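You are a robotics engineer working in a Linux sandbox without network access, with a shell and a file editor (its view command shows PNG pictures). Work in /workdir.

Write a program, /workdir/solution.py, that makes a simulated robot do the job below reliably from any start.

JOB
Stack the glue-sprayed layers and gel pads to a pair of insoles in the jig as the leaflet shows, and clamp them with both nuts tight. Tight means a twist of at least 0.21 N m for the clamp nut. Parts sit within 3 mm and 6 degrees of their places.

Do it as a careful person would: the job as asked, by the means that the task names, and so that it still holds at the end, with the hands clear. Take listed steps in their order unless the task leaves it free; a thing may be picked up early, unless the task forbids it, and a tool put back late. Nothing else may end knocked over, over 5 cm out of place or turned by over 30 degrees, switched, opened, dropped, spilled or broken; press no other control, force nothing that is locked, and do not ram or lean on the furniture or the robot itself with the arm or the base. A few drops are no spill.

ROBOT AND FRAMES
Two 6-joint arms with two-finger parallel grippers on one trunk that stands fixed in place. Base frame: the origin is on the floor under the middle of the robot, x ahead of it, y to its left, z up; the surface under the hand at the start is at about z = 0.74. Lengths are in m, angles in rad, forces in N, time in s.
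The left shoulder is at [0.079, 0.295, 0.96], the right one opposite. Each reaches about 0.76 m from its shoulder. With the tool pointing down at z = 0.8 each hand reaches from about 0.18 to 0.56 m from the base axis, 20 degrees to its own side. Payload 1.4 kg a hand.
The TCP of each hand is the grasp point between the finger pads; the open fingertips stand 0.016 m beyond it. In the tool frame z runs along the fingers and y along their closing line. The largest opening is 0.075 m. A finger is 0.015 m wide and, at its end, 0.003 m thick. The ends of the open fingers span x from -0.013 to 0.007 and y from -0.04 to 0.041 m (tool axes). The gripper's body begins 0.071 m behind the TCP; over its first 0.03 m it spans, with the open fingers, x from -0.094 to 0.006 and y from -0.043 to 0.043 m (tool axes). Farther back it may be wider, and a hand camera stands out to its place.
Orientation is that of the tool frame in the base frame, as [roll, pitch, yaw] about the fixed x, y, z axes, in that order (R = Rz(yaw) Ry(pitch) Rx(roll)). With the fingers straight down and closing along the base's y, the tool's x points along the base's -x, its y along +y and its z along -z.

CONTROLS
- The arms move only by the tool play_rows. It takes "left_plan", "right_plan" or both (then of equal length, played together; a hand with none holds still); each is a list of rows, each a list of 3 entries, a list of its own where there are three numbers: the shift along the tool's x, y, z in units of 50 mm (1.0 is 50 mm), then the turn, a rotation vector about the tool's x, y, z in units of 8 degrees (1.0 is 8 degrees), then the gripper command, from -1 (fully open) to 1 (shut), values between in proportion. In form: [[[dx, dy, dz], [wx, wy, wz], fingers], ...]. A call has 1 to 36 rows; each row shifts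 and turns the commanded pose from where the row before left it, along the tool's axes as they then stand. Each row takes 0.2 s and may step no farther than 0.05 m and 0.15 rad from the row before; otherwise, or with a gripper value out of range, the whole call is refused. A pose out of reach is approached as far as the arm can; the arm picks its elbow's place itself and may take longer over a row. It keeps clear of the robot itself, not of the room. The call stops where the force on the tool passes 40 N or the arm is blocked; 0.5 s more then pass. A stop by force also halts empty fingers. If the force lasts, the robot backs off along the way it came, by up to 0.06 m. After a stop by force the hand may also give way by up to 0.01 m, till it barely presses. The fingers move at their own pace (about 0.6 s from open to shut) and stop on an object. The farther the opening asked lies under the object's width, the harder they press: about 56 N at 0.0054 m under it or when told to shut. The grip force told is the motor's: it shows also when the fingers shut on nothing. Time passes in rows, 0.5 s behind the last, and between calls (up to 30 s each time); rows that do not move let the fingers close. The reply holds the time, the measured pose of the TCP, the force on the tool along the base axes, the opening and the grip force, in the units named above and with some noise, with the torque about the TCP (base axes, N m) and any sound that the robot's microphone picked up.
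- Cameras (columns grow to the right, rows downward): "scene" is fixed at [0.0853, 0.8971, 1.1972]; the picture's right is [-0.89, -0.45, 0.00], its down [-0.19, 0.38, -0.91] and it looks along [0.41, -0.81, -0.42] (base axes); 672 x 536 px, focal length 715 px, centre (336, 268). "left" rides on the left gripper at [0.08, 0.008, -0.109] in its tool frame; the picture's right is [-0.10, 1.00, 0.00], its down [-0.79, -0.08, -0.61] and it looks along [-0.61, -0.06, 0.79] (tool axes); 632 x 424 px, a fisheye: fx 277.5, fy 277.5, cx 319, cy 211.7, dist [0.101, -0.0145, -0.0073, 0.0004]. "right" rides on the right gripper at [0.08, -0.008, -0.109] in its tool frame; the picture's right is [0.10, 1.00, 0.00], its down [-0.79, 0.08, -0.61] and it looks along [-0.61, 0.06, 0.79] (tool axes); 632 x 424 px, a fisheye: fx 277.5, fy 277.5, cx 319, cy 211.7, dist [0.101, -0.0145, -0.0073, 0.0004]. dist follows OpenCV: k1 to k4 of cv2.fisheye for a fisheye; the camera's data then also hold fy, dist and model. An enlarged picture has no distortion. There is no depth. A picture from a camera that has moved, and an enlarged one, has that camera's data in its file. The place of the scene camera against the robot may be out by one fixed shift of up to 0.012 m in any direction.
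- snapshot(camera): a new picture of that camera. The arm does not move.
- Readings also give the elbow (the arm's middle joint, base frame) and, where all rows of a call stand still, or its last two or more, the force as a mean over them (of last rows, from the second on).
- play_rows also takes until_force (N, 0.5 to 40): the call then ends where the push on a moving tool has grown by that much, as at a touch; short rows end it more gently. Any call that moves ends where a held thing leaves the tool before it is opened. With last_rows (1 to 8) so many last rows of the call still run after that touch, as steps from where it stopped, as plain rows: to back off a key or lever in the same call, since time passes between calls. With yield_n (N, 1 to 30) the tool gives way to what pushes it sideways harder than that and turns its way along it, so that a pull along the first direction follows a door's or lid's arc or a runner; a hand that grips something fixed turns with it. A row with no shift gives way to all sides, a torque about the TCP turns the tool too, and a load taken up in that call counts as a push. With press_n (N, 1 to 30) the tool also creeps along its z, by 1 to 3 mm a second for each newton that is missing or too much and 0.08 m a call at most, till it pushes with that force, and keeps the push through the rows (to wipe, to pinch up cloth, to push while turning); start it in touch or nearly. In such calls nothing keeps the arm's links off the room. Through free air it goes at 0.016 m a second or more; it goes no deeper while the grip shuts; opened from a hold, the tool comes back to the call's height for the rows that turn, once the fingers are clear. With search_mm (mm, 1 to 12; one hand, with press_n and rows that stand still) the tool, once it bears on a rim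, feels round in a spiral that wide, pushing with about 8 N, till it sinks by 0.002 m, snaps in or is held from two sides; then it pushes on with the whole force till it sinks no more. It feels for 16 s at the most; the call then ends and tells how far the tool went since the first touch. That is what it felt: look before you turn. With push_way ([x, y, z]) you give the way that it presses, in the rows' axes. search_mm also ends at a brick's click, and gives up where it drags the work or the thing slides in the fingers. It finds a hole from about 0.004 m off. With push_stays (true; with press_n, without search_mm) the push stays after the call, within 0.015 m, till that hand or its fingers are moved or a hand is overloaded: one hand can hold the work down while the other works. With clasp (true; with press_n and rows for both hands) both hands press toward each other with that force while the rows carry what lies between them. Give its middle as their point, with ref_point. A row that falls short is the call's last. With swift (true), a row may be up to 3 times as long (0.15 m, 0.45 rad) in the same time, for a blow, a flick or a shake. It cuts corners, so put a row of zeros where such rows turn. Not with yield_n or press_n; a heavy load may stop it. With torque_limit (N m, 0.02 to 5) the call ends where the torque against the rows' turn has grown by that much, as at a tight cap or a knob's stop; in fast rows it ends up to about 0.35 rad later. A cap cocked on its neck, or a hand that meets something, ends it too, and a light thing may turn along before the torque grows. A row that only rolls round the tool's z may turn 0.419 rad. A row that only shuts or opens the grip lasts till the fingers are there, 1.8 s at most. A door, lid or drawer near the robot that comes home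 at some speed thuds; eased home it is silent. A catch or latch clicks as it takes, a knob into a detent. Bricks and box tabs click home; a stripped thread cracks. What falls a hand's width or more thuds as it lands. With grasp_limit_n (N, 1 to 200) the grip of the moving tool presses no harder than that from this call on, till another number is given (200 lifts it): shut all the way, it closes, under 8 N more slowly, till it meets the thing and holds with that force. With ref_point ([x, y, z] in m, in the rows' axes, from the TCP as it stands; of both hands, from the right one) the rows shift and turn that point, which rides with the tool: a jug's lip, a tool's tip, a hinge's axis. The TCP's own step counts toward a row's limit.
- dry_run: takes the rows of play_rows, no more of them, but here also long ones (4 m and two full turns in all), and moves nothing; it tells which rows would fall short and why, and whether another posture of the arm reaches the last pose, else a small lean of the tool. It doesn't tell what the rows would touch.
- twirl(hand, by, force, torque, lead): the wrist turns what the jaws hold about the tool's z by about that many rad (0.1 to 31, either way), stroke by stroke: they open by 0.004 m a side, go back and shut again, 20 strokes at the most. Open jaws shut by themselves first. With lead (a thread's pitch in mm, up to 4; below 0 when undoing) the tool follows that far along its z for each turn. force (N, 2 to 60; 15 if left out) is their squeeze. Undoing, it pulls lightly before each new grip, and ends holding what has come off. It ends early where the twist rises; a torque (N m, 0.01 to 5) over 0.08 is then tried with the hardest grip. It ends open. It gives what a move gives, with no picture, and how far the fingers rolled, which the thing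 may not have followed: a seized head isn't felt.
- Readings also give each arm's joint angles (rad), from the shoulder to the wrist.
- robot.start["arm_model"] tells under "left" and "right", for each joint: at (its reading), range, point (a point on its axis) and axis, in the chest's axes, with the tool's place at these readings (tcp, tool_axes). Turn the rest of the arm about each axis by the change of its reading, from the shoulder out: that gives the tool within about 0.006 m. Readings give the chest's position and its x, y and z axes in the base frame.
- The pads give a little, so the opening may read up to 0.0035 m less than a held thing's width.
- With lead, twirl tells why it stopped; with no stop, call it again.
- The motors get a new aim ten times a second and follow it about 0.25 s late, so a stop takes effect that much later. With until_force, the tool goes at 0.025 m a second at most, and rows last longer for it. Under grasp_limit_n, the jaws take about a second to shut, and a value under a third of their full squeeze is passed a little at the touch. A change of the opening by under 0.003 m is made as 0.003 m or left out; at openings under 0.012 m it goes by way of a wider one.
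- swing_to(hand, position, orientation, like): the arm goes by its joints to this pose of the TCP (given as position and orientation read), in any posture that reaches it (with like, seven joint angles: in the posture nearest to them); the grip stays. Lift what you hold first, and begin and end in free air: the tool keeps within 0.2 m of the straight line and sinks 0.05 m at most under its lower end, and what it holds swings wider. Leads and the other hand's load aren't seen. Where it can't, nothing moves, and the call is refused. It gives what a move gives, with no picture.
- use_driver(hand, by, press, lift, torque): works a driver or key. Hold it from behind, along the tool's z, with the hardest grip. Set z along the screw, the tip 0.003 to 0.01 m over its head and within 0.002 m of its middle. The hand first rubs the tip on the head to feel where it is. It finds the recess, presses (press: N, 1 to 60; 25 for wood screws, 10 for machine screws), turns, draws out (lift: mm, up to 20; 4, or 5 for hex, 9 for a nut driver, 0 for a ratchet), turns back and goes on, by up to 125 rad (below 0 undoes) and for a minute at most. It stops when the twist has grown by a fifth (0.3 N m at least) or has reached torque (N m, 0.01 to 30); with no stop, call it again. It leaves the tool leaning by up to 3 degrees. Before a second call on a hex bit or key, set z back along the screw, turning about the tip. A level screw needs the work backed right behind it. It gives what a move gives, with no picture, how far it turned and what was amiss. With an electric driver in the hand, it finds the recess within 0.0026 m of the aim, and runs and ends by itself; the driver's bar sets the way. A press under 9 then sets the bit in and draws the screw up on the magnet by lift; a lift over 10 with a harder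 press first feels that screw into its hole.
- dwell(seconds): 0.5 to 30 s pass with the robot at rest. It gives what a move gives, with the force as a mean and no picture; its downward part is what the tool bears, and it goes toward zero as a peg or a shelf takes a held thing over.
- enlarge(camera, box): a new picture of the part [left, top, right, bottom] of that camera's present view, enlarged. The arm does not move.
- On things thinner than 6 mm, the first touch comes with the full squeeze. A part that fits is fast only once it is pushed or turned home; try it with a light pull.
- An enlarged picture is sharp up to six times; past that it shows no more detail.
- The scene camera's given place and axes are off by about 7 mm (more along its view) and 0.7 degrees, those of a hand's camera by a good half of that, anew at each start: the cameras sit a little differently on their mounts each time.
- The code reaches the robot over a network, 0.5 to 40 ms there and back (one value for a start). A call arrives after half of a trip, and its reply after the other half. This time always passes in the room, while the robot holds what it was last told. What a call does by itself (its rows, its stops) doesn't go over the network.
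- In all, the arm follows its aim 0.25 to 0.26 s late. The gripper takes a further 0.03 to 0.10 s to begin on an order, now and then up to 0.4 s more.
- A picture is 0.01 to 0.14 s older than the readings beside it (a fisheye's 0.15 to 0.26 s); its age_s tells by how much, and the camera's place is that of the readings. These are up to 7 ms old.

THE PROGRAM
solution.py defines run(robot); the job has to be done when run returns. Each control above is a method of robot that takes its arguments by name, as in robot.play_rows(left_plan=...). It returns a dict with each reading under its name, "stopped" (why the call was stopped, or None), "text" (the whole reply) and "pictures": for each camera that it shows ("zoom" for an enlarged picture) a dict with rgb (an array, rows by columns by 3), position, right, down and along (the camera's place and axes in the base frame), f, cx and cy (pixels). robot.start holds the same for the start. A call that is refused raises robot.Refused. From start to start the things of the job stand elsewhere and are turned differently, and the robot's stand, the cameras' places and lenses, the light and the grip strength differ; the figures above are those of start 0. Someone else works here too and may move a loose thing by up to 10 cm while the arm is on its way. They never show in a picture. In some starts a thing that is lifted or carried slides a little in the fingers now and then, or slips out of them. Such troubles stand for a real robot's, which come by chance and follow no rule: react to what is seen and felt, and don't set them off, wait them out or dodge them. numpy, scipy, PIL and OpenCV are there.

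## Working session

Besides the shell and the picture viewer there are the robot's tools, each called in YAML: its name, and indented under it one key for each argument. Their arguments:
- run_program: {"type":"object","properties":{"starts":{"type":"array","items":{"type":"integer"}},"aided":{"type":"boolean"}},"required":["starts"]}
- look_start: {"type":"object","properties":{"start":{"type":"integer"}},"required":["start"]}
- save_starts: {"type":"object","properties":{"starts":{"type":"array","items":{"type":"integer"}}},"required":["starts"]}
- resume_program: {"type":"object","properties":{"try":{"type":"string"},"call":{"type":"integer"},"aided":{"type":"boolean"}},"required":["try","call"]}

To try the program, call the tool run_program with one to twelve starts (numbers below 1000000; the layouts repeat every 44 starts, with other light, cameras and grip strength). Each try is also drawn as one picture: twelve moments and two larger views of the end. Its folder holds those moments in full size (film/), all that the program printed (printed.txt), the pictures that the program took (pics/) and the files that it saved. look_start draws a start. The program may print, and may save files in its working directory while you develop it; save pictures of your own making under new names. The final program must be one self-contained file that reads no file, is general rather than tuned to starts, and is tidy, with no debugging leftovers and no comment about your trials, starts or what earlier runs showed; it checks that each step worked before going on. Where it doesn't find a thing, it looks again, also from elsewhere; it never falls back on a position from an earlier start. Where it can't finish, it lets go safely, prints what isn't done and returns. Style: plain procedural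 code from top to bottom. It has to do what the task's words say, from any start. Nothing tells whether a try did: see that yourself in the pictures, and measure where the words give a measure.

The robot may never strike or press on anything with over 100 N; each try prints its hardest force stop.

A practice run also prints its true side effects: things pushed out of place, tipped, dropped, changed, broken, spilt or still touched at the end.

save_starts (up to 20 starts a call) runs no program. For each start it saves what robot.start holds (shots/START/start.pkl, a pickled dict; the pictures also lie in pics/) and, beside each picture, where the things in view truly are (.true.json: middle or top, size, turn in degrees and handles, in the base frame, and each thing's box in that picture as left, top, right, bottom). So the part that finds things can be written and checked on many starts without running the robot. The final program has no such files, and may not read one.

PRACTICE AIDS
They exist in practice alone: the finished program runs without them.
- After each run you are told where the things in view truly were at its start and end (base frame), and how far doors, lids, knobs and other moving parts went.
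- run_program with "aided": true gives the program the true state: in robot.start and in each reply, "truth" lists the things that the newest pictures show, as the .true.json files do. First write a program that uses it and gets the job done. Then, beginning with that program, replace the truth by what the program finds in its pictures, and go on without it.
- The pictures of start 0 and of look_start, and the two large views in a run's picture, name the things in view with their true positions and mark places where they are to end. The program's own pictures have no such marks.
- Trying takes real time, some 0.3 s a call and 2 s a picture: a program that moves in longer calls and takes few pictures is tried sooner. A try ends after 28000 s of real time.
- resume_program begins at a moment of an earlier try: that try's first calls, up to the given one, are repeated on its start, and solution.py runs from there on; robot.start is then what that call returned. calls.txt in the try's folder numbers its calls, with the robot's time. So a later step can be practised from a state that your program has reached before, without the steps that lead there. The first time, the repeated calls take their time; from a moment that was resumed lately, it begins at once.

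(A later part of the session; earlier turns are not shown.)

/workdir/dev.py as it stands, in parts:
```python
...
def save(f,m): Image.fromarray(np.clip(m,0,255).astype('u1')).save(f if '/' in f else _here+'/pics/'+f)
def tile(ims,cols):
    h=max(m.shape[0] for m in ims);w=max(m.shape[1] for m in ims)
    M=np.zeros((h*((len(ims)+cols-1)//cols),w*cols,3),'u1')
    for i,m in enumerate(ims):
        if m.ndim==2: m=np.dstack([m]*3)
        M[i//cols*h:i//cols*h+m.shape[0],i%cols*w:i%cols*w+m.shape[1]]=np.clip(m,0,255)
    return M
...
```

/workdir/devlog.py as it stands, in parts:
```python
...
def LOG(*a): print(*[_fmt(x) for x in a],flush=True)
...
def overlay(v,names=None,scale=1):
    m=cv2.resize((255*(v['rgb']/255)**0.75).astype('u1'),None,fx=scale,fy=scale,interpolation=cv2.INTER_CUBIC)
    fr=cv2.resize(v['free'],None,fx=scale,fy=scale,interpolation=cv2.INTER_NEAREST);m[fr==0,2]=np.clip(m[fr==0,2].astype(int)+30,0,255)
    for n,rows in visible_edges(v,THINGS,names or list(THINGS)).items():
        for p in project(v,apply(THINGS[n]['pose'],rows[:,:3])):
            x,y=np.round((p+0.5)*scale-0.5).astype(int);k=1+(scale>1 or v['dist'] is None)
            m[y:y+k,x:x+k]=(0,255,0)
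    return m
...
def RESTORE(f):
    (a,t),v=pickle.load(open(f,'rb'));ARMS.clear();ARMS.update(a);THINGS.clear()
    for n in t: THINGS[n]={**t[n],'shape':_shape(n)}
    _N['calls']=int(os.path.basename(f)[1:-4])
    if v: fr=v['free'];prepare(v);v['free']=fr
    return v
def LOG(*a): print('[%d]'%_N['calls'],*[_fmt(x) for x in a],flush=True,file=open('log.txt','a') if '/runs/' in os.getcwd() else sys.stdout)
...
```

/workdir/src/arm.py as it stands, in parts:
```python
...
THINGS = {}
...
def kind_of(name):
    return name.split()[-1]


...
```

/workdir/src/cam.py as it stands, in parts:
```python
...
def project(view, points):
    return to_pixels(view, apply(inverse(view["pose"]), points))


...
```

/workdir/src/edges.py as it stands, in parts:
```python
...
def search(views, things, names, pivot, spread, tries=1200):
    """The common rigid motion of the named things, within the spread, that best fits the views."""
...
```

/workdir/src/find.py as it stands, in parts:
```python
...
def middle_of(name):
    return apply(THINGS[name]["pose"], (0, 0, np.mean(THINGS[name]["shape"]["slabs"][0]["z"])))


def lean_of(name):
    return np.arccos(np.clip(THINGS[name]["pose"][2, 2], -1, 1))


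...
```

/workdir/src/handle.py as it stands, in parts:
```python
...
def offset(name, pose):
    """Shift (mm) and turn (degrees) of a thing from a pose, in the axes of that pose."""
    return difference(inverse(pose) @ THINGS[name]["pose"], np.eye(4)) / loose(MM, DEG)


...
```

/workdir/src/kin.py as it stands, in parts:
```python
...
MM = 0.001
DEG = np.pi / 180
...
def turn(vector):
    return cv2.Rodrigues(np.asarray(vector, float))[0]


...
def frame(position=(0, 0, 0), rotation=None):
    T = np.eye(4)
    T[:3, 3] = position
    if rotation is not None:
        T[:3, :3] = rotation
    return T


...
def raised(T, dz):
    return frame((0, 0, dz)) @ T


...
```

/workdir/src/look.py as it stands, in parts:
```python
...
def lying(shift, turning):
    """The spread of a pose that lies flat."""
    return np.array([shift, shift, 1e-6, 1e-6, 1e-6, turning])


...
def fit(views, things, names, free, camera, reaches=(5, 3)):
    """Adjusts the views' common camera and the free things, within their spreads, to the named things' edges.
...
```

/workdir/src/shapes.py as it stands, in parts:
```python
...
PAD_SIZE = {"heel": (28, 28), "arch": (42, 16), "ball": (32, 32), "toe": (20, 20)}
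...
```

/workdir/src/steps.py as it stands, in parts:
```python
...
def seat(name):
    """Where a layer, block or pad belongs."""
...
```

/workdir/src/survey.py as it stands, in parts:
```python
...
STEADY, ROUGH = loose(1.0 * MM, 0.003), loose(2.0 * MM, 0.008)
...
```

```bash
cd /workdir && cat dev.py py.sh lg.sh rng.sh sv.py; cat /tmp/m.py; ls runs | tail -20; nproc; free -g
```

```text
import json,pickle,glob,sys,os,time
from PIL import Image
_here=os.path.dirname(os.path.abspath(__file__))
for _f in open(_here+'/src/order.txt').read().split():
    exec(compile(open(f'{_here}/src/{_f}.py').read(),f'{_here}/src/{_f}.py','exec'))
exec(open(_here+'/devlog.py').read())
np.set_printoptions(precision=3,suppress=True,linewidth=170)
def loadpic(f):
    d=json.load(open(f.replace('.png','.json')));d['rgb']=np.array(Image.open(f).convert('RGB'));return d
def loadview(f): return make_view(loadpic(f))
def save(f,m): Image.fromarray(np.clip(m,0,255).astype('u1')).save(f if '/' in f else _here+'/pics/'+f)
def tile(ims,cols):
    h=max(m.shape[0] for m in ims);w=max(m.shape[1] for m in ims)
    M=np.zeros((h*((len(ims)+cols-1)//cols),w*cols,3),'u1')
    for i,m in enumerate(ims):
        if m.ndim==2: m=np.dstack([m]*3)
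        M[i//cols*h:i//cols*h+m.shape[0],i%cols*w:i%cols*w+m.shape[1]]=np.clip(m,0,255)
    return M
def ortho(v,T,x0,x1,y0,y1,res,grid=0.01):
    X,Y=np.meshgrid(np.arange(x0,x1,res),np.arange(y1,y0,-res))
    m=np.clip(sample(v['rgb'],project(v,apply(T,np.stack([X,Y,X*0],-1))))*1.3,0,255).astype('u1')
    if grid:
        for x in np.arange(np.ceil(x0/grid),x1/grid):
            for y in np.arange(np.ceil(y0/grid),y1/grid):
                cv2.circle(m,(int(round((x*grid-x0)/res)),int(round((y1-y*grid)/res))),1 if (x%5 or y%5) else 2,(0,255,255) if (x%5 or y%5) else (255,0,0),-1)
    return m
#!/bin/bash
cd /workdir; export OMP_NUM_THREADS=1 OPENBLAS_NUM_THREADS=1; PYTHONPATH=/workdir:$PYTHONPATH python "$@"
#!/bin/bash
cut -c1-${W:-190} runs/$1/log.txt | grep -v '] look\|checkpoint\|] camera\|] fingers\|] errors\|] tray\|] jig' | sed 's/  */ /g; s/\[ /[/g'
#!/bin/bash
W=${W:-170} ./lg.sh $1 | awk -F'[][]' -v a=$2 -v b=$3 '$2>=a && $2<=b' | grep -v "${4:-SAID}"
from dev import *
import dev
run=sys.argv[1];run=run if '/' in run else glob.glob('runs/*'+run)[-1]
cols,scale=int(sys.argv[2]),float(sys.argv[3]);ims=[]
for a in sys.argv[4:]:
    raw=a.endswith('r');k=int(a.rstrip('r'))
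    v=RESTORE(f'{run}/st/v{k:03d}.pkl');m=cv2.resize((255*(v['rgb']/255)**0.75).astype('u1'),None,fx=scale,fy=scale,interpolation=cv2.INTER_CUBIC) if raw else overlay(v,None,scale)
    cv2.putText(m,str(k),(5,20),0,0.7,(255,255,0),2);ims.append(m)
save('a.png',tile(ims,cols))
from dev import *
import re
def pad_pose(v,n):
    S=seat(n);L,W=PAD_SIZE[kind_of(n)];res=[]
    guesses=[S]
    for a in np.arange(8)*np.pi/4:
        d=np.array([np.cos(a),np.sin(a),0]);ang=5/np.hypot(L*d[0],W*d[1]) if L==W else 5/(W+(L-W)*abs(d[0]))
        for o in (1.2,4): guesses.append(S@frame(d*o*MM+[0,0,2.5*MM],turn(np.cross(d,[0,0,1])*ang)))
    for g in guesses:
        THINGS[n]['pose']=g
        c,s=fit([v],THINGS,[n],{n:np.array([1e-3,1e-3,.5e-3,.05,.05,.05 if L>W else 1e-6])},STEADY/1000,(14,8,4,3))[0][n]
        res.append((s,c,THINGS[n]['pose']))
    b=max(res,key=lambda r:(r[0]-0.5)*r[1]);THINGS[n]['pose']=b[2]
    return res[0][:2],b[:2]
ims=[]
for s in (3,15,22,26):
  for k,n in re.findall(r'\[(\d+)\] PLACED (\w+ (?:arch|heel|toe|ball))',open(f'runs/033_start{s}/log.txt').read()):
    k=int(k);v=RESTORE(f'runs/033_start{s}/st/v{k:03d}.pkl')
    t=time.time();r=pad_pose(v,n);LOG(s,n,r,offset(n,seat(n)),time.time()-t)
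    c=project(v,middle_of(n)).astype(int);m=overlay(v,[n]);m=np.pad(m,((200,200),(200,200),(0,0)))[c[1]+70:c[1]+330,c[0]+90:c[0]+310].copy()
    cv2.putText(m,f'{s} {k} {lean_of(n)/DEG:.0f}',(5,20),0,0.7,(255,255,0),2);ims.append(m)
save('a.png',tile(ims,9))
020_start22
020_start26
020_start28
020_start3
021_start15
022_start15
023_start15
024_start15
025_start15
026_start15
027_start15
028_start15
029_start15
030_start15
031_start15
032_start15
033_start15
033_start22
033_start26
033_start3
2
               total        used        free      shared  buff/cache   available
Mem:               3           0           2           0           0           3
Swap:              0           0           0
```

```bash
cd /workdir && W=150 ./rng.sh 033_start22 440 640 'twist' | head -90; ls runs/033_start22 runs/033_start22/film
```

```text
[440] settled 0 [1.2 -0.5 -0.3]
[441] GRIP bar 21.40
[444] LOAD bar 129/0.84 [1.0 0.3 0.9 0.0 -0.9 0.0] 21.40
[446] LOAD bar 129/0.84 [-0.0 0.3 1.4 0.0 -0.8 0.0] 21.40
[446] settled 0 [-1.0 1.0 -2.0]
[447] slip [-3.4 0.9 -1.7 -9.2 -9.1 89.6]
[448] slip [-0.4 1.1 -5.0 -9.2 -9.1 89.7]
[449] slip [-0.2 1.1 -6.7 0.3 0.3 90.1]
[450] slip [-0.5 0.7 -17.3 0.3 0.2 90.0]
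[453] PLACED bar [-0.6 -0.8 5.5 -1.2 1.4 0.3] 256/0.85
[454] nut grasp 6.95 45.00 89.84
[456] BEFORE left nut 133/0.80
[459] settled 2 [-1.1 1.1 -0.2]
[460] GRIP left nut 27.20
[460] nut lean left 30.00
[463] LOAD left nut 86/1.00 [-2.1 -0.2 1.2 0.0 1.0 -0.0] 27.20
[464] PUT left nut [0.5 -0.9 -0.4 -0.0 -0.0 -0.3]
[467] STOOD left nut 133/0.99 [2.4 -0.6 0.0]
[470] BEFORE left nut 133/1.00
[471] settled 0 [-1.1 -0.8 0.1]
[472] GRIP left nut 27.20
[475] LOAD left nut 86/0.98 [-1.4 -0.1 0.2 -0.0 -0.6 -0.0] 27.20
[477] LOAD left nut 86/0.98 [-1.6 -0.2 0.6 -0.0 -0.6 -0.0] 27.20
[478] settled 1 [0.1 1.0 -2.7]
[479] slip [-4.7 -0.2 0.1 0.1 -15.7 0.2]
[480] slip [0.6 -0.2 -4.6 0.6 -16.3 0.2]
[481] slip [0.8 0.2 -7.8 0.4 -0.3 -0.0]
[482] slip [0.1 -0.3 -7.9 0.4 -0.1 -0.1]
[482] range 0.00 -117.81 72.19
[487] settled 0 [-1.5 1.2 0.5]
[488] REGRIP 134/0.90 55.15 27.20 62.43
[495] settled 2 [-1.0 -0.6 0.4]
[496] REGRIP 130/0.28 52.97 26.90 65.38
[501] settled 0 [0.2 0.9 0.2]
[502] REGRIP 134/0.21 52.77 26.90 62.03
[507] settled 0 [1.0 -0.1 -0.5]
[508] REGRIP 133/0.23 53.13 26.90 62.31
[513] settled 0 [0.5 0.5 0.9]
[514] REGRIP 134/0.19 53.14 26.90 62.55
[519] settled 0 [-0.3 0.2 -0.3]
[520] REGRIP 133/0.23 53.73 26.90 62.03
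[525] settled 0 [0.1 -0.7 0.7]
[526] REGRIP 134/0.63 54.30 26.90 62.24
[527] SAID ['stopped in row 16 (left hand): the torque grew by the amount asked; the commanded pose is now the measured one']
[532] settled 1 [-0.2 2.5 1.5]
[533] REGRIP 133/0.31 51.76 27.20 7.71
[558] settled 1 [2.1 -1.7 1.2]
[559] REGRIP 134/0.90 54.14 27.20 62.30
[560] SAID ['stopped in row 25 (left hand): the torque grew by the amount asked; the commanded pose is now the measured one']
[564] settled 0 [0.4 -0.1 -1.0]
[565] REGRIP 134/0.90 54.16 26.90 -10.21
[589] settled 0 [-0.7 -0.9 -0.7]
[590] REGRIP 133/0.92 53.60 27.20 44.74
[591] SAID ['stopped in row 17 (left hand): the torque grew by the amount asked; the commanded pose is now the measured one']
[598] settled 3 [-0.3 -1.8 0.2]
[599] REGRIP 133/0.87 53.94 28.60 5.30
[623] settled 0 [1.0 -0.1 0.8]
[624] REGRIP 133/0.92 53.16 28.60 63.64
[625] SAID ['stopped in row 4 (left hand): the torque grew by the amount asked; the commanded pose is now the measured one']
[630] settled 1 [1.3 -1.7 -1.2]
[631] REGRIP 134/0.89 53.11 28.60 -16.97
runs/033_start22:
calls.txt
film
film.png
log.txt
pics
printed.txt
solution.py
st

runs/033_start22/film:
00_0s.png
01_48s.png
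02_134s.png
03_224s.png
04_433s.png
05_669s.png
06_927s.png
07_1142s.png
08_1558s.png
09_1922s.png
10_2491s.png
11_2651s.png
```

View /workdir/start0/pics/000_scene.png

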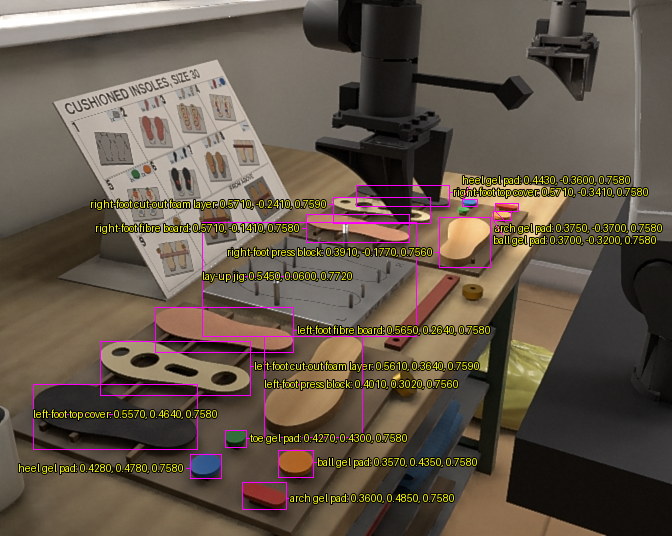

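View /workdir/runs/033_start22/film.png

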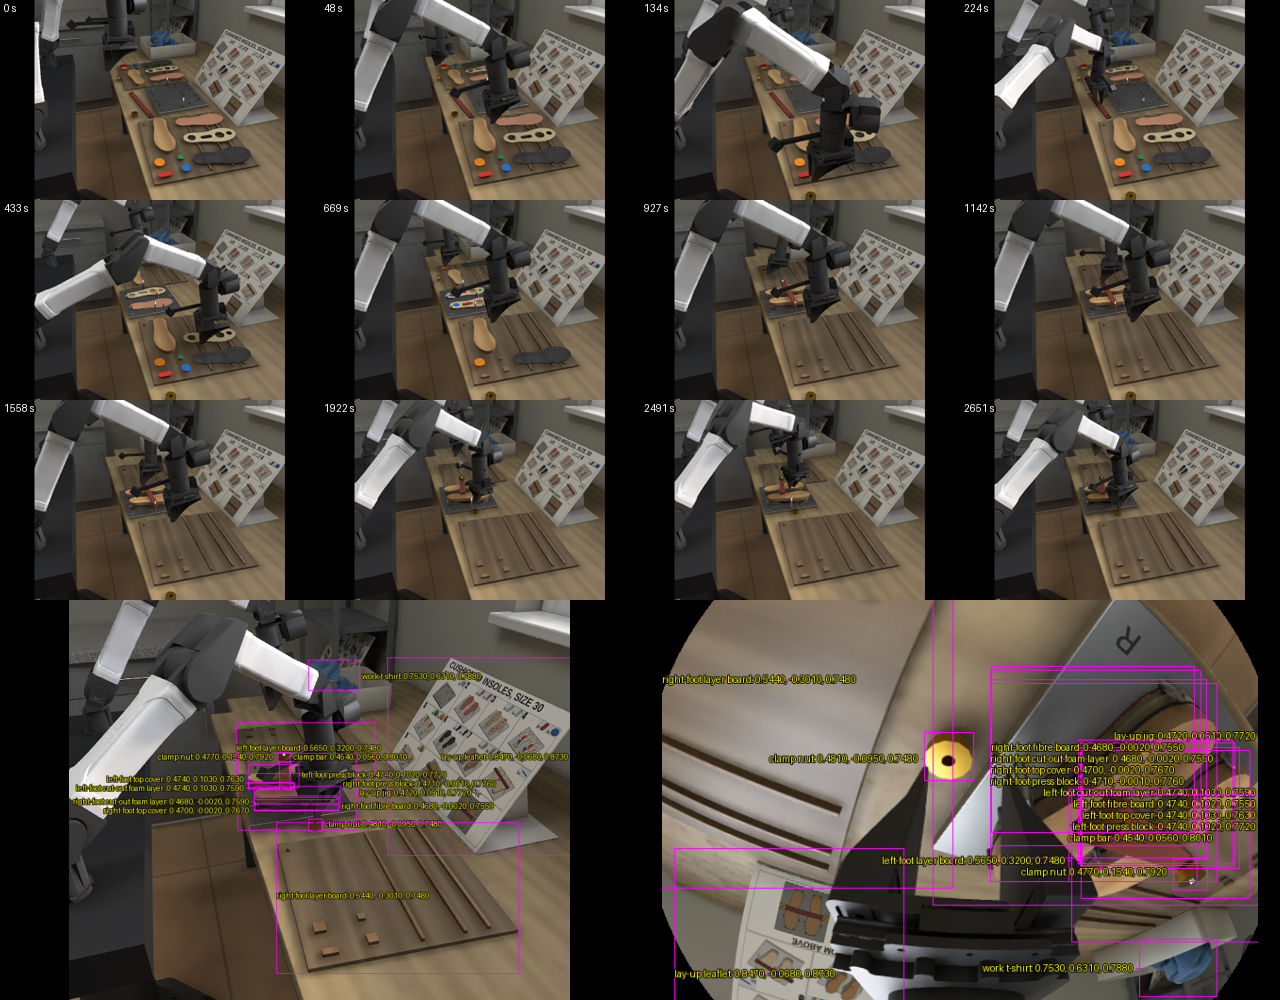

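```bash
cd /workdir && ls runs/033_start22/st | tr '\n' ' ' | tail -c 900; ./py.sh sv.py 033_start22 3 1 453 487 494r 501r 507r 519r; sed -n 483,530p runs/033_start22/calls.txt | cut -c1-100
```

```text
v210.pkl v215.pkl v218.pkl v221.pkl v224.pkl v234.pkl v241.pkl v242.pkl v246.pkl v251.pkl v257.pkl v258.pkl v262.pkl v269.pkl v276.pkl v277.pkl v281.pkl v289.pkl v296.pkl v297.pkl v301.pkl v307.pkl v314.pkl v315.pkl v319.pkl v324.pkl v332.pkl v333.pkl v337.pkl v346.pkl v353.pkl v354.pkl v358.pkl v363.pkl v370.pkl v371.pkl v375.pkl v380.pkl v385.pkl v388.pkl v391.pkl v398.pkl v403.pkl v406.pkl v409.pkl v414.pkl v417.pkl v420.pkl v423.pkl v428.pkl v434.pkl v437.pkl v439.pkl v444.pkl v446.pkl v453.pkl v456.pkl v463.pkl v467.pkl v470.pkl v475.pkl v477.pkl v487.pkl v493.pkl v501.pkl v507.pkl v513.pkl v519.pkl v525.pkl v531.pkl v557.pkl v564.pkl v589.pkl v595.pkl v623.pkl v629.pkl v655.pkl v661.pkl v688.pkl v694.pkl v702.pkl v727.pkl v733.pkl v760.pkl v766.pkl v792.pkl v798.pkl v825.pkl v831.pkl v857.pkl v863.pkl v888.pkl v894.pkl v920.pkl v926.pkl v951.pkl v957.pkl v983.pkl v989.pkl v995.pkl 483 967.4 s play_rows
484 968.8 s play_rows
485 969.5 s swing_to
486 975.9 s play_rows
487 976.3 s snapshot
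488 977.8 s play_rows
489 984.3 s play_rows
490 985.6 s play_rows
491 986.3 s swing_to
492 992.5 s play_rows
493 992.9 s snapshot
494 994.1 s play_rows
495 995.3 s play_rows
496 996.6 s play_rows
497 1003.1 s play_rows
498 1004.5 s play_rows
499 1005.2 s swing_to
500 1011.3 s play_rows
501 1011.7 s snapshot
502 1013.2 s play_rows
503 1021.4 s play_rows
504 1022.7 s play_rows
505 1023.4 s swing_to
506 1029.7 s play_rows
507 1030.1 s snapshot
508 1031.6 s play_rows
509 1039.3 s play_rows
510 1040.7 s play_rows
511 1041.4 s swing_to
512 1047.5 s play_rows
513 1047.9 s snapshot
514 1049.4 s play_rows
515 1056.8 s play_rows
516 1058.1 s play_rows
517 1058.8 s swing_to
518 1065.0 s play_rows
519 1065.4 s snapshot
520 1066.8 s play_rows
521 1073.8 s play_rows
522 1075.1 s play_rows
523 1075.8 s swing_to
524 1082.0 s play_rows
525 1082.4 s snapshot
526 1083.9 s play_rows
527 1089.6 s play_rows
528 1090.9 s play_rows
529 1091.6 s swing_to
530 1093.9 s play_rowsTraceback (most recent call last):
  File "/workdir/sv.py", line 7, in <module>
    v=RESTORE(f'{run}/st/v{k:03d}.pkl');m=cv2.resize((255*(v['rgb']/255)**0.75).astype('u1'),None,fx=scale,fy=scale,interpolation=cv2.INTER_CUBIC) if raw else overlay(v,None,scale)
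  File "<string>", line 35, in RESTORE
FileNotFoundError: [Errno 2] No such file or directory: 'runs/033_start22/st/v494.pkl'
```

```bash
cd /workdir && W=150 ./rng.sh 033_start3 170 322 'SAID\|BEFORE\|settled' | cut -c1-110; ./py.sh /tmp/m.py | cut -c1-120
```

```text
[170] PLACED right foam [-0.3 0.0 -0.0 0.0 0.0 0.6] 434/0.96
[171] grasp left arch 0.00 0.00
[178] GRIP left arch 15.40
[181] LOAD left arch 49/0.86 [0.2 -0.1 -0.3 0.0 -1.0 0.0] 15.10
[183] pad [1.7 -0.1 5.6 0.0 -16.9 -0.1]
[184] pad [0.9 0.7 6.8 -0.1 -17.6 0.2]
[185] pad [0.6 0.0 4.0 0.1 -8.1 -0.1]
[189] PLACED left arch [0.6 0.1 0.0 -0.0 -0.0 -0.0] 148/0.68 [-1.6 0.2 0.0 -0.0 0.0 0.2]
[191] grasp right arch 8.00 0.00
[196] GRIP right arch 15.40
[199] LOAD right arch 52/0.92 [-0.2 -0.3 -1.7 0.0 0.4 0.0] 15.40
[201] pad [3.8 0.8 9.5 0.1 -17.3 -0.1]
[202] pad [-1.0 -1.2 6.5 -0.3 -17.2 -0.1]
[203] pad [-1.5 0.1 5.4 0.0 -7.8 0.1]
[207] PLACED right arch [-0.5 -0.5 -0.0 -0.0 -0.0 -0.2] 168/0.70 [-1.2 0.3 -0.0 -0.0 -0.0 0.2]
[209] grasp left heel 0.00 0.00
[217] GRIP left heel 27.10
[220] LOAD left heel 62/0.98 [-1.2 -0.1 2.1 0.0 -1.4 0.0] 27.10
[223] pad [2.1 -0.1 4.0 0.3 -17.0 -0.0]
[224] pad [1.2 0.5 5.4 -0.0 -17.4 0.2]
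[225] pad [1.4 -0.6 2.4 -0.2 -8.5 -0.1]
[229] PLACED left heel [-0.0 -0.0 0.0 -0.0 -0.0 0.0] 126/0.90 [-1.5 0.7 0.0 -0.0 0.0 0.4]
[231] grasp right heel 0.00 0.00
[236] GRIP right heel 27.10
[239] LOAD right heel 62/0.97 [-0.6 0.2 0.4 0.0 -1.5 0.0] 27.10
[240] pad [0.2 0.1 5.9 -0.2 -17.0 -0.2]
[241] pad [0.7 -0.1 6.5 -0.0 -17.3 -0.3]
[242] pad [-5.7 1.2 3.9 -0.1 -6.9 0.2]
[246] PLACED right heel [0.4 -0.1 0.0 0.0 0.0 0.0] 126/0.46 [-1.7 -0.3 -0.0 -0.0 -0.0 -0.3]
[248] grasp left toe 14.00 0.00
[256] GRIP left toe 19.00
[259] LOAD left toe 35/0.91 [-2.9 -0.2 0.7 0.0 -0.7 0.0] 19.00
[261] pad [3.4 1.1 4.6 0.1 -17.1 0.3]
[262] pad [1.9 1.9 4.7 -0.1 -17.5 0.3]
[263] pad [1.3 1.0 4.8 -0.1 -8.3 -0.1]
[267] PLACED left toe [-0.2 -0.4 0.0 -0.0 -0.0 0.0] 82/0.55 [-1.5 0.5 0.0 -0.0 -0.0 0.3]
[269] grasp right toe 26.00 0.00
[273] GRIP right toe 19.20
[276] LOAD right toe 39/0.97 [-0.2 0.0 0.4 0.0 -0.4 0.0] 19.20
[279] pad [2.4 0.7 3.6 0.2 -16.8 -0.3]
[280] pad [2.0 0.5 4.7 0.1 -17.5 -0.3]
[281] pad [1.7 1.7 4.0 0.1 -8.5 -0.1]
[285] PLACED right toe [0.2 -0.5 0.0 0.0 -0.0 -0.0] 82/0.63 [-1.1 0.1 -0.0 -0.0 0.0 -0.4]
[287] grasp left ball 6.00 0.00
[292] GRIP left ball 31.20
[295] LOAD left ball 72/0.88 [-0.4 -0.3 -1.0 0.0 -2.2 0.0] 31.20
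[298] pad [2.8 -0.3 6.2 -0.1 -17.0 0.2]
[299] pad [0.2 0.4 6.5 -0.2 -17.4 0.1]
[300] pad [0.5 -1.0 4.3 -0.1 -8.2 -0.2]
[304] PLACED left ball [-0.5 -0.0 -0.0 -0.0 -0.0 0.0] 140/0.81 [-1.4 0.6 0.0 -0.0 -0.0 0.4]
[306] grasp right ball 18.00 0.00
[311] GRIP right ball 31.20
[314] LOAD right ball 73/0.95 [0.4 0.1 0.4 0.0 -0.0 0.0] 31.20
[315] pad [2.1 1.1 6.2 -0.1 -17.0 -0.0]
[316] pad [0.9 -0.1 5.7 -0.0 -17.5 -0.1]
[317] pad [0.9 1.5 3.6 0.1 -8.4 -0.0]
[321] PLACED right ball [-0.2 -0.5 -0.0 -0.0 0.0 0.0] 134/0.66 [-1.0 0.4 -0.0 -0.0 0.0 0.2]
[189] 3 left arch 0.92/71/0.99/85 [-2.3 0.6 3.6 3.0 0.5 -0.1] 0.42
[207] 3 right arch 0.97/86/0.98/86 [-2.6 0.0 2.7 -1.3 1.3 -0.0] 0.29
[229] 3 left heel 0.81/63/0.95/62 [-1.4 -0.2 2.2 -1.5 1.0 -0.1] 0.25
[246] 3 right heel 0.43/65/0.53/62 [-1.2 -0.2 2.3 2.5 2.3 -0.0] 0.26
[267] 3 left toe 0.51/41/0.95/42 [-0.9 1.1 2.2 11.7 6.1 -0.4] 0.25
[285] 3 right toe 0.95/41/0.98/41 [-2.1 -0.3 1.4 1.0 -1.1 -0.2] 0.24
[304] 3 left ball 0.94/70/0.94/70 [-0.4 -0.0 -0.0 0.3 -0.6 -0.0] 0.32
[321] 3 right ball 1.00/66/1.00/66 [-0.0 0.3 -0.1 -0.2 0.1 0.0] 0.27
[199] 15 left arch 0.99/86/0.99/86 [-0.3 0.1 -0.1 1.5 -0.9 -0.5] 0.33
[218] 15 right arch 0.88/86/0.96/85 [-1.7 -0.4 1.9 -3.8 0.4 1.2] 0.30
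[236] 15 left heel 0.93/61/0.93/61 [-0.0 0.3 -0.3 -0.5 -0.8 0.0] 0.26
[253] 15 right heel 0.93/61/0.95/62 [-1.1 -0.6 2.0 -1.6 0.6 -0.0] 0.26
[271] 15 left toe 1.00/41/1.00/41 [-0.4 -0.3 -0.1 -0.4 0.3 -0.0] 0.24
[290] 15 right toe 1.00/41/1.00/41 [0.2 -0.2 -0.0 0.1 0.7 0.0] 0.28
[306] 15 left ball 0.99/71/0.99/71 [-0.2 -0.0 -0.1 0.1 0.2 -0.0] 0.36
[325] 15 right ball 0.99/68/0.99/68 [0.1 0.0 -0.1 -0.1 0.0 0.0] 0.35
[242] 22 left arch 0.76/86/0.99/85 [-2.7 0.6 3.6 1.0 1.0 0.5] 0.48
[258] 22 right arch 0.42/55/0.58/84 [-4.4 -2.3 2.4 -7.4 8.6 0.6] 0.37
[277] 22 left heel 0.61/61/0.97/78 [-1.4 -0.6 2.4 -4.3 10.6 -0.4] 0.36
[297] 22 right heel 0.52/83/0.98/83 [-3.2 1.5 3.1 6.1 16.1 -0.6] 0.34
[315] 22 left toe 1.00/41/1.00/41 [0.1 0.1 -0.1 -0.1 0.3 0.0] 0.32
[333] 22 right toe 0.79/42/0.88/41 [-1.8 -0.2 1.7 -2.5 -1.6 0.2] 0.32
[354] 22 left ball 0.94/70/0.94/70 [-0.2 0.3 -0.3 -0.1 -0.4 0.0] 0.36
[371] 22 right ball 0.63/70/0.91/75 [-0.4 -0.7 1.8 -5.9 5.2 -0.0] 0.33
[188] 26 left arch 0.96/85/0.98/85 [-3.3 0.1 3.3 0.5 1.3 -1.1] 0.29
[207] 26 right arch 0.68/75/1.00/95 [-1.8 1.4 2.6 14.2 6.5 -1.5] 0.32
[227] 26 left heel 1.00/59/1.00/59 [-0.3 -0.2 -0.1 -0.1 0.0 0.0] 0.35
```

View /workdir/pics/a.png

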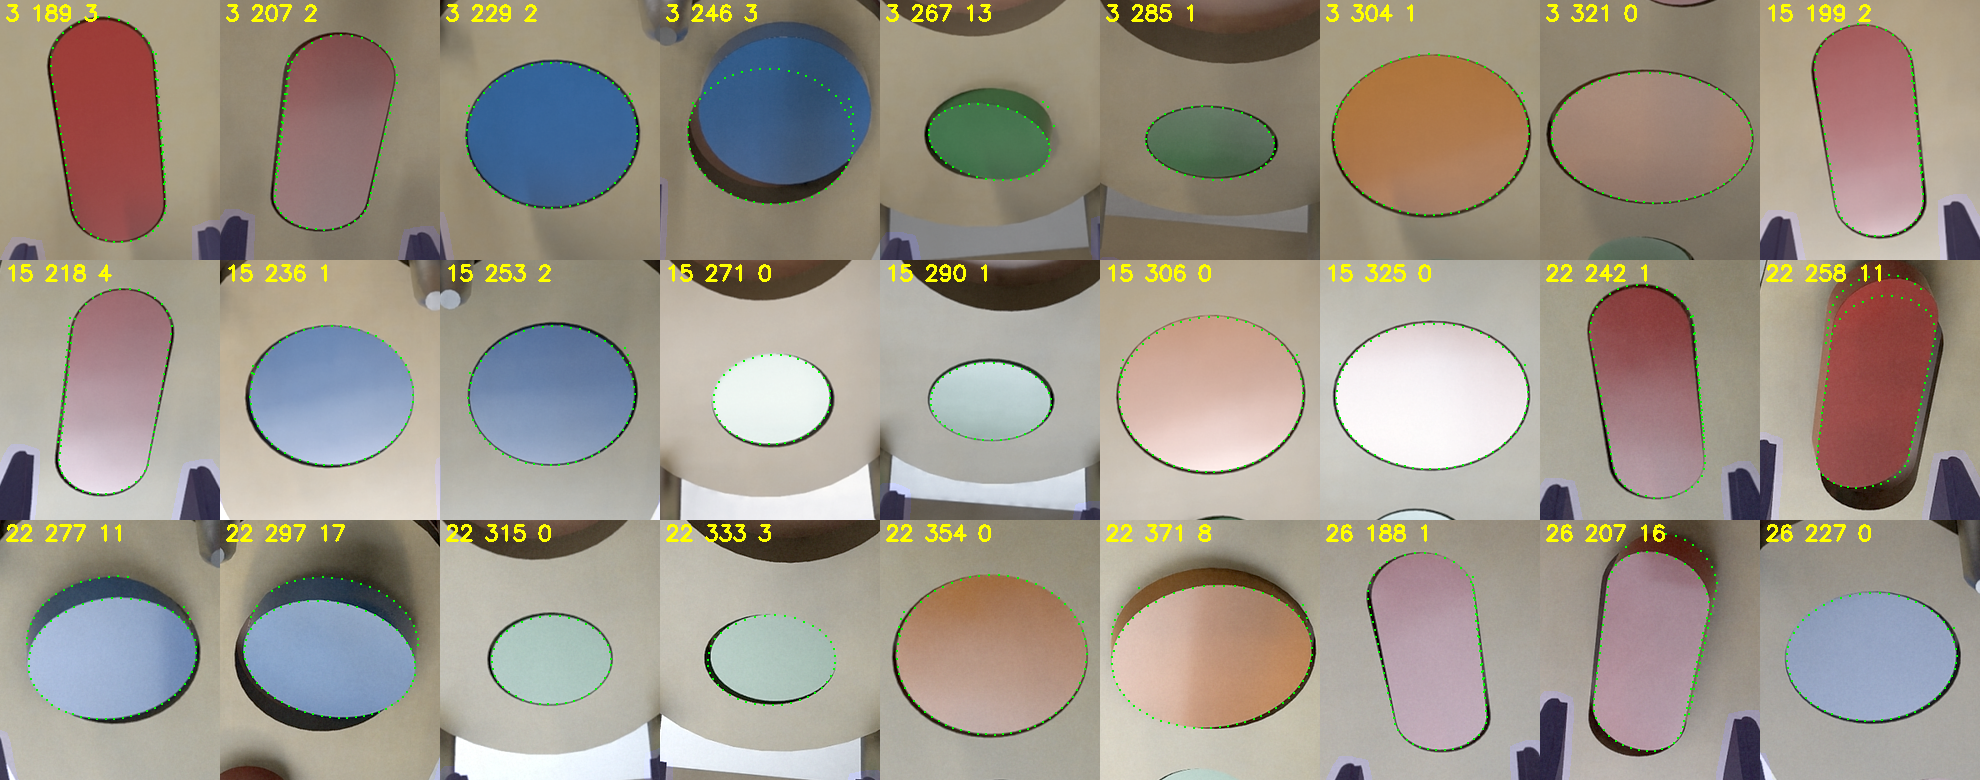

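```bash
cd /workdir && grep -l twirl runs/*/solution.py; ls exp; for r in $(grep -l twirl runs/*/solution.py | xargs -n1 dirname); do echo == $r; grep -n twirl -B1 -A1 $r/calls.txt | head -12; grep -i 'roll\|twirl' $r/printed.txt $r/log.txt 2>/dev/null | cut -c1-260 | head -8; done
```

```text
n1.py
r.py
t2.pydirname: missing operand
Try 'dirname --help' for more information.
```

```bash
cd /workdir && W=130 ./rng.sh 033_start3 444 900 'settled\|slip\|LOAD' | awk '/twist/{printf "%s ", $3; next} {print}' | cut -c1-230 | head -50
```

```text
[444] STOOD left nut 133/0.98 [0.8 1.1 0.0]
[447] BEFORE left nut 133/0.95
[449] GRIP left nut 28.80
[458] range 4.00 -113.77 76.23
[464] REGRIP 133/0.85 53.49 28.80 66.19
[465] SAID ['stopped in row 4 (left hand): the torque grew by the amount asked; the commanded pose is now the measured one']
[472] REGRIP 134/0.81 54.12 26.90 -13.13
0.08 0.11 0.12 0.09 0.11 0.09 0.09 0.04 0.07 0.03 0.11 0.07 0.08 0.09 0.07 0.12 0.10 0.08 0.06 0.11 [498] REGRIP 133/0.86 53.27 28.80 72.90
[499] SAID ['stopped in row 22 (left hand): the torque grew by the amount asked; the commanded pose is now the measured one']
[504] REGRIP 133/0.35 53.21 27.10 1.61
0.08 0.08 0.06 0.07 0.08 0.11 0.08 0.08 0.10 0.10 0.09 0.09 0.12 0.09 0.08 0.07 0.08 0.09 0.07 0.06 [529] REGRIP 133/0.71 52.23 26.90 57.78
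[535] REGRIP 133/0.89 51.99 26.90 65.75
[541] REGRIP 133/0.92 51.42 26.90 64.09
[542] SAID ['stopped in row 20 (left hand): the torque grew by the amount asked; the commanded pose is now the measured one']
[547] REGRIP 133/0.66 51.75 28.80 2.91
0.11 0.10 0.07 0.10 0.06 0.07 0.13 0.10 0.12 0.09 0.09 0.11 0.09 0.06 0.08 0.09 0.09 0.06 0.08 0.10 [572] REGRIP 133/0.83 50.98 28.80 58.58
[573] SAID ['stopped in row 25 (left hand): the torque grew by the amount asked; the commanded pose is now the measured one']
[578] REGRIP 134/0.71 51.42 28.80 -2.53
0.12 0.10 0.07 0.08 0.11 0.09 0.07 0.10 0.10 0.09 0.06 0.07 0.07 0.08 0.09 0.12 0.10 0.09 0.08 0.09 [603] REGRIP 133/0.82 50.34 28.80 54.29
[609] REGRIP 133/0.93 49.88 28.60 64.66
[615] REGRIP 133/0.95 49.25 28.30 64.11
[616] SAID ['stopped in row 19 (left hand): the torque grew by the amount asked; the commanded pose is now the measured one']
[621] REGRIP 134/0.76 49.16 28.60 4.12
0.06 0.09 0.10 0.10 0.10 0.07 0.13 0.11 0.07 0.10 0.10 0.08 0.08 0.07 0.11 0.08 0.09 0.09 0.09 0.09 [646] REGRIP 133/0.86 48.45 28.60 59.13
[647] SAID ['stopped in row 17 (left hand): the torque grew by the amount asked; the commanded pose is now the measured one']
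[653] REGRIP 133/0.75 48.49 28.80 -10.95
0.07 0.08 0.10 0.07 0.10 0.10 0.07 0.08 0.10 0.09 0.13 0.06 0.09 0.07 0.08 0.09 0.08 0.11 0.09 0.10 [679] REGRIP 133/0.80 48.01 27.10 75.15
[685] REGRIP 122/0.89 47.22 26.90 65.51
[686] SAID ['stopped in row 25 (left hand): the torque grew by the amount asked; the commanded pose is now the measured one']
[691] REGRIP 122/0.47 46.78 26.90 4.44
0.09 0.09 0.08 0.11 0.08 0.08 0.11 0.09 0.06 0.06 0.07 0.08 0.08 0.09 0.10 0.12 0.07 0.06 0.09 0.09 [716] REGRIP 124/0.78 46.38 26.90 59.85
[722] REGRIP 122/0.89 45.84 26.90 64.99
[728] REGRIP 121/0.93 45.40 26.90 64.61
[734] REGRIP 122/0.93 45.00 26.90 64.20
[735] SAID ['stopped in row 16 (left hand): the torque grew by the amount asked; the commanded pose is now the measured one']
[741] REGRIP 122/0.58 45.60 27.10 -17.18
0.05 0.10 0.13 0.25 0.37 0.51 0.63 0.82 [755] BEFORE right nut 134/0.98
[757] GRIP right nut 29.00
[773] MISHAP the right nut hasn't gone over the stud
[790] MISHAP the right nut hasn't gone over the stud
[807] MISHAP the right nut hasn't gone over the stud
[824] MISHAP the right nut hasn't gone over the stud
[825] UNFINISHED the right nut isn't in place
```

```bash
cd /workdir && for r in 026 027 028 029 030 031 032; do echo $r $(ls runs/${r}_start15/st | grep '^c' | tr '\n' ' ') $(tail -1 runs/${r}_start15/calls.txt); done; tail -30 runs/032_start15/solution.py; head -c 700 runs/033_start3/pics/$(ls runs/033_start3/pics | grep json | head -1); python - <<'E'
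import json,glob
f=sorted(glob.glob('/workdir/shots/3/pics/*true.json'))[0];print(json.dumps(json.load(open(f)))[:900])
E
```

```text
026 c207.pkl 207 427.9 s enlarge
027 240 232.2 s play_rows
028 86 204.7 s enlarge
029 260 238.3 s play_rows
030 61 85.8 s snapshot
031 125 220.8 s play_rows
032 130 221.8 s enlarge
    return play(robot,{h:lead(h,path)},**opt)
def arc(robot,h,a0,a1,z,step=0.14,**opt):
    k=int(abs(a1-a0)/step)+1;c=stud(h)[:3,3]
    path=[link_angles(h)]+[reached_by(h,tips_at(flat(c[0],c[1],z,a),12*DEG)) for a in np.linspace(a0,a1,k+1)[1:]]
    return play(robot,{h:lead(h,path)},**opt)
def run(robot):
    robot=Counted(robot);RESTORE('/workdir/runs/021_start15/st/c041.pkl')
    h='right';n='right nut';a=ARMS[h]
    note_reply(robot.dwell(seconds=1.0));cm=camera_mount(h)
    a['mount']=inverse(forward(h,a['joints'])[0])@make_view(robot.snapshot(camera=h)['pictures'][h])['pose'];a['errors'][12:]=difference(cm,a['mount'])
    B=lambda:flat(*stud(h)[:3,3],radial(h,stud(h))+30*DEG)
    S=lambda dx,z,t=0,dy=0,w=0:pitched(B()@flat(dx*MM,dy*MM,z*MM,w*DEG),-4.3*MM,t*DEG)@inverse(a['grip'])
    P=lambda:np.r_[apply(inverse(B())@THINGS[n]['pose'],(-4.3*MM,0,0))*1000+[4.3,0,0],-(inverse(B())@THINGS[n]['pose'])[0,2]/DEG]
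    F=lambda f,N:B()[:3,:3]@[f,0,-N]
    g0=a['grip'].copy()
    def L(tag):
        p=P();look(robot,h,{n:loose(.0005,.02)},wait=0.3);p1=P()
        look(robot,h,{n:loose(.0005,.02)},at=stud(h)[:3,3],size=160,wait=0,camera=STEADY/4);LOG(tag,p,p1,P(),'grip',off(a['grip'],g0))
    for t in range(10):
        if t%4==0:
            move(robot,h,(S(0,12),SLOW),(S(0,5),SLOW));L('over')
        dy=(0,1.5,-1.5)[t%3];f,N=((1.0,1.2),(1.5,1.5))[t//5]
        move(robot,h,(S(0,6),SLOW),(S(-4.5,7,16,dy),SLOW),(S(-4.5,2,16,dy),SLOW))
        settle(robot,h,S(-4.5,1.5,16,dy),(1.2,1.2,2.5));out=[P()]
        bear(robot,h,[(S(-4.5,z,16,dy),F(0,k)) for z,k in ((0,0),(-1.5,0.5),(-1.6,0.7))]);out.append(P())
        bear(robot,h,[(S(-1.3,-1.5,16),F(f,N))]*2);out.append(P())
        bear(robot,h,[(S(-1.3,-1.5,k),F(f*0.6,N)) for k in np.linspace(14,0,6)]);out.append(P())
        bear(robot,h,[(S(-1.6,z),F(0,1)) for z in (-3,-5,-7)]);out.append(P())
        LOG(f,N,dy,'IN' if P()[2]<-3 else '--',*out)
        if P()[2]<-3 and t%3==0: L('in')
{"position": [0.2729, 0.2453, 1.0664], "right": [0.1061, 0.9943, -0.01], "down": [0.7903, -0.0782, 0.6078], "along": [0.6035, -0.0725, -0.794], "f": 277.5, "cx": 319.0, "cy": 211.7, "fy": 277.5, "dist": [0.101, -0.0145, -0.0073, 0.0004], "model": "fisheye", "age_s": 0.192}{"time_s": 0.0, "things": [{"name": "lay-up jig", "centre": [0.545, 0.06, 0.772], "size": [0.236, 0.23, 0.064], "yaw": -90.0, "tilt": 0, "foot_top_z": [0.74, 0.803], "box": [128, 148, 298, 271]}, {"name": "left-foot fibre board", "centre": [0.593, 0.264, 0.758], "size": [0.07, 0.192, 0.003], "yaw": -89.0, "tilt": 0, "foot_top_z": [0.757, 0.76], "box": [326, 196, 368, 283]}, {"name": "left-foot cut-out foam layer", "centre": [0.59, 0.364, 0.759], "size": [0.07, 0.192, 0.005], "yaw": -89.0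, "tilt": 0, "foot_top_z": [0.757, 0.762], "box": [384, 197, 424, 283]}, {"name": "left-foot top cover", "centre": [0.588, 0.464, 0.758], "size": [0.07, 0.192, 0.003], "yaw": -89.0, "tilt": 0, "foot_top_z": [0.757, 0.76], "box": [457, 194, 491, 248]}, {"name": "left-foot press block", "centre": [0.429, 0.304, 0.756], "size": [0.07, 0.192, 0.014], "yaw": 1.0, "tilt": 0, "foot_top_z": [0.749, 0.763], "box":ls: cannot access 'runs/030_start15/st': No such file or directory
```

```bash
cd /workdir && cat > /tmp/m2.py <<'E'
from dev import *
import re
def pad_lie(view, name):
    pad, home, (length, width) = THINGS[name], seat(name), PAD_SIZE[kind_of(name)]
    spin = 1.0 if length > width else 1e-6
    pad["pose"] = raised(home, 5 * MM)
    guesses = [home, search([view], THINGS, [name], pad["pose"], [0.018, 0.018, 0, 0, 0, 0.4 * spin])[0] @ pad["pose"]]
    for angle in np.arange(12) * np.pi / 6:
        out = np.array([np.cos(angle), np.sin(angle), 0])
        lean = np.arcsin(5 / (width + (length - width) * abs(out[0])))
        guesses += [home @ frame((out * way + [0, 0, 2.5]) * MM, turn(np.cross(out, (0, 0, lean)))) for way in (1, 3)]
    results = []
    for k,pad["pose"] in enumerate(guesses):
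        spread = np.array([0.7 * MM, 0.7 * MM, 0.1 * MM, 0.015, 0.015, 0.04 * spin]) if k else lying(0.3*MM,0.01*spin)
        count, share = fit([view], THINGS, [name], {name: spread}, STEADY / 1000, (12, 7, 4, 3))[0][name]
        results.append((share, count, pad["pose"]))
    b=max(results[1:],key=lambda r:(r[0]-0.5)*r[1]);pad['pose']=b[2]
    return results[0][:2],b[:2]
ims=[]
for s in (3,15,22,26):
  for k,n in re.findall(r'\[(\d+)\] PLACED (\w+ (?:arch|heel|toe|ball))',open(f'runs/033_start{s}/log.txt').read()):
    k=int(k);v=RESTORE(f'runs/033_start{s}/st/v{k:03d}.pkl')
    t=time.time();r=pad_lie(v,n);LOG(s,n,r,offset(n,seat(n)),time.time()-t)
    c=project(v,middle_of(n)).astype(int);m=overlay(v,[n]);m=np.pad(m,((200,200),(200,200),(0,0)))[c[1]+70:c[1]+330,c[0]+90:c[0]+310].copy()
    cv2.putText(m,f'{s} {k} {lean_of(n)/DEG:.0f}',(5,20),0,0.7,(255,255,0),2);ims.append(m)
save('a.png',tile(ims,9))
E
./py.sh /tmp/m2.py
```

```text
[189] 3 left arch 0.81/70/0.84/101 [-0.3 0.2 2.6 3.8 5.2 -0.6] 0.87
[207] 3 right arch 0.92/86/0.99/86 [-2.5 0.2 2.5 0.2 1.7 -0.2] 0.71
[229] 3 left heel 0.97/63/0.69/84 [-3.2 0.3 5.0 -0.0 0.1 -0.0] 0.67
[246] 3 right heel 0.37/63/0.99/83 [-7.8 1.2 5.0 -0.1 0.2 -0.0] 0.82
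[267] 3 left toe 0.39/41/0.87/47 [-1.2 1.2 2.5 11.7 6.3 0.0] 0.70
[285] 3 right toe 0.71/41/0.68/60 [-8.0 -0.5 5.0 -0.1 0.5 0.0] 0.64
[304] 3 left ball 0.84/70/0.69/96 [-3.8 0.3 4.9 0.1 0.7 -0.0] 0.63
[321] 3 right ball 1.00/66/0.94/66 [-3.2 -0.3 2.5 -1.1 1.6 0.0] 0.61
[199] 15 left arch 0.99/87/0.83/101 [-0.7 0.0 2.5 0.5 7.0 -0.5] 0.58
[218] 15 right arch 0.98/87/0.83/102 [-0.7 0.1 2.5 -0.6 6.9 1.0] 1.42
[236] 15 left heel 0.97/61/0.68/85 [-3.4 0.4 5.0 0.1 0.0 -0.0] 0.64
[253] 15 right heel 0.97/63/0.70/84 [-3.2 -0.5 5.0 -0.3 -0.1 -0.0] 0.85
[271] 15 left toe 1.00/41/0.65/60 [-4.5 0.3 5.0 -0.3 -0.3 0.0] 0.69
[290] 15 right toe 1.00/41/0.67/61 [-5.8 -0.7 5.0 -0.2 -0.4 0.0] 0.68
[306] 15 left ball 0.99/71/0.85/68 [-2.3 -0.1 2.6 -0.0 2.8 -0.0] 0.69
[325] 15 right ball 0.99/68/0.89/66 [-2.4 -0.1 2.5 0.0 2.3 -0.0] 0.61
[242] 22 left arch 0.70/70/0.83/101 [-0.3 0.7 2.5 6.3 5.6 0.2] 0.74
[258] 22 right arch 0.35/88/0.58/101 [-8.8 -2.7 5.0 -0.6 0.3 -0.3] 0.76
[277] 22 left heel 0.40/63/0.97/77 [-1.4 -0.6 2.5 -4.4 10.6 0.1] 0.62
[297] 22 right heel 0.44/64/1.00/80 [-2.7 1.6 2.5 6.1 15.5 -0.2] 0.66
[315] 22 left toe 1.00/41/0.70/60 [-4.7 0.4 5.0 -0.0 -0.8 0.0] 0.61
[333] 22 right toe 0.95/41/0.68/60 [-5.6 -0.4 5.0 0.1 0.2 0.0] 0.59
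[354] 22 left ball 0.94/72/0.71/95 [-3.6 0.4 4.9 0.1 0.6 -0.0] 0.81
[371] 22 right ball 0.43/69/0.88/82 [-0.9 -0.8 2.4 -6.2 5.4 0.1] 0.79
[188] 26 left arch 0.96/85/0.91/82 [-2.5 0.6 2.5 3.8 1.9 -2.3] 0.73
[207] 26 right arch 0.66/88/0.96/97 [-1.8 1.1 2.5 10.2 6.4 -0.8] 0.75
[227] 26 left heel 1.00/59/0.66/85 [-4.6 0.4 5.0 -0.1 0.7 -0.0] 0.70
```

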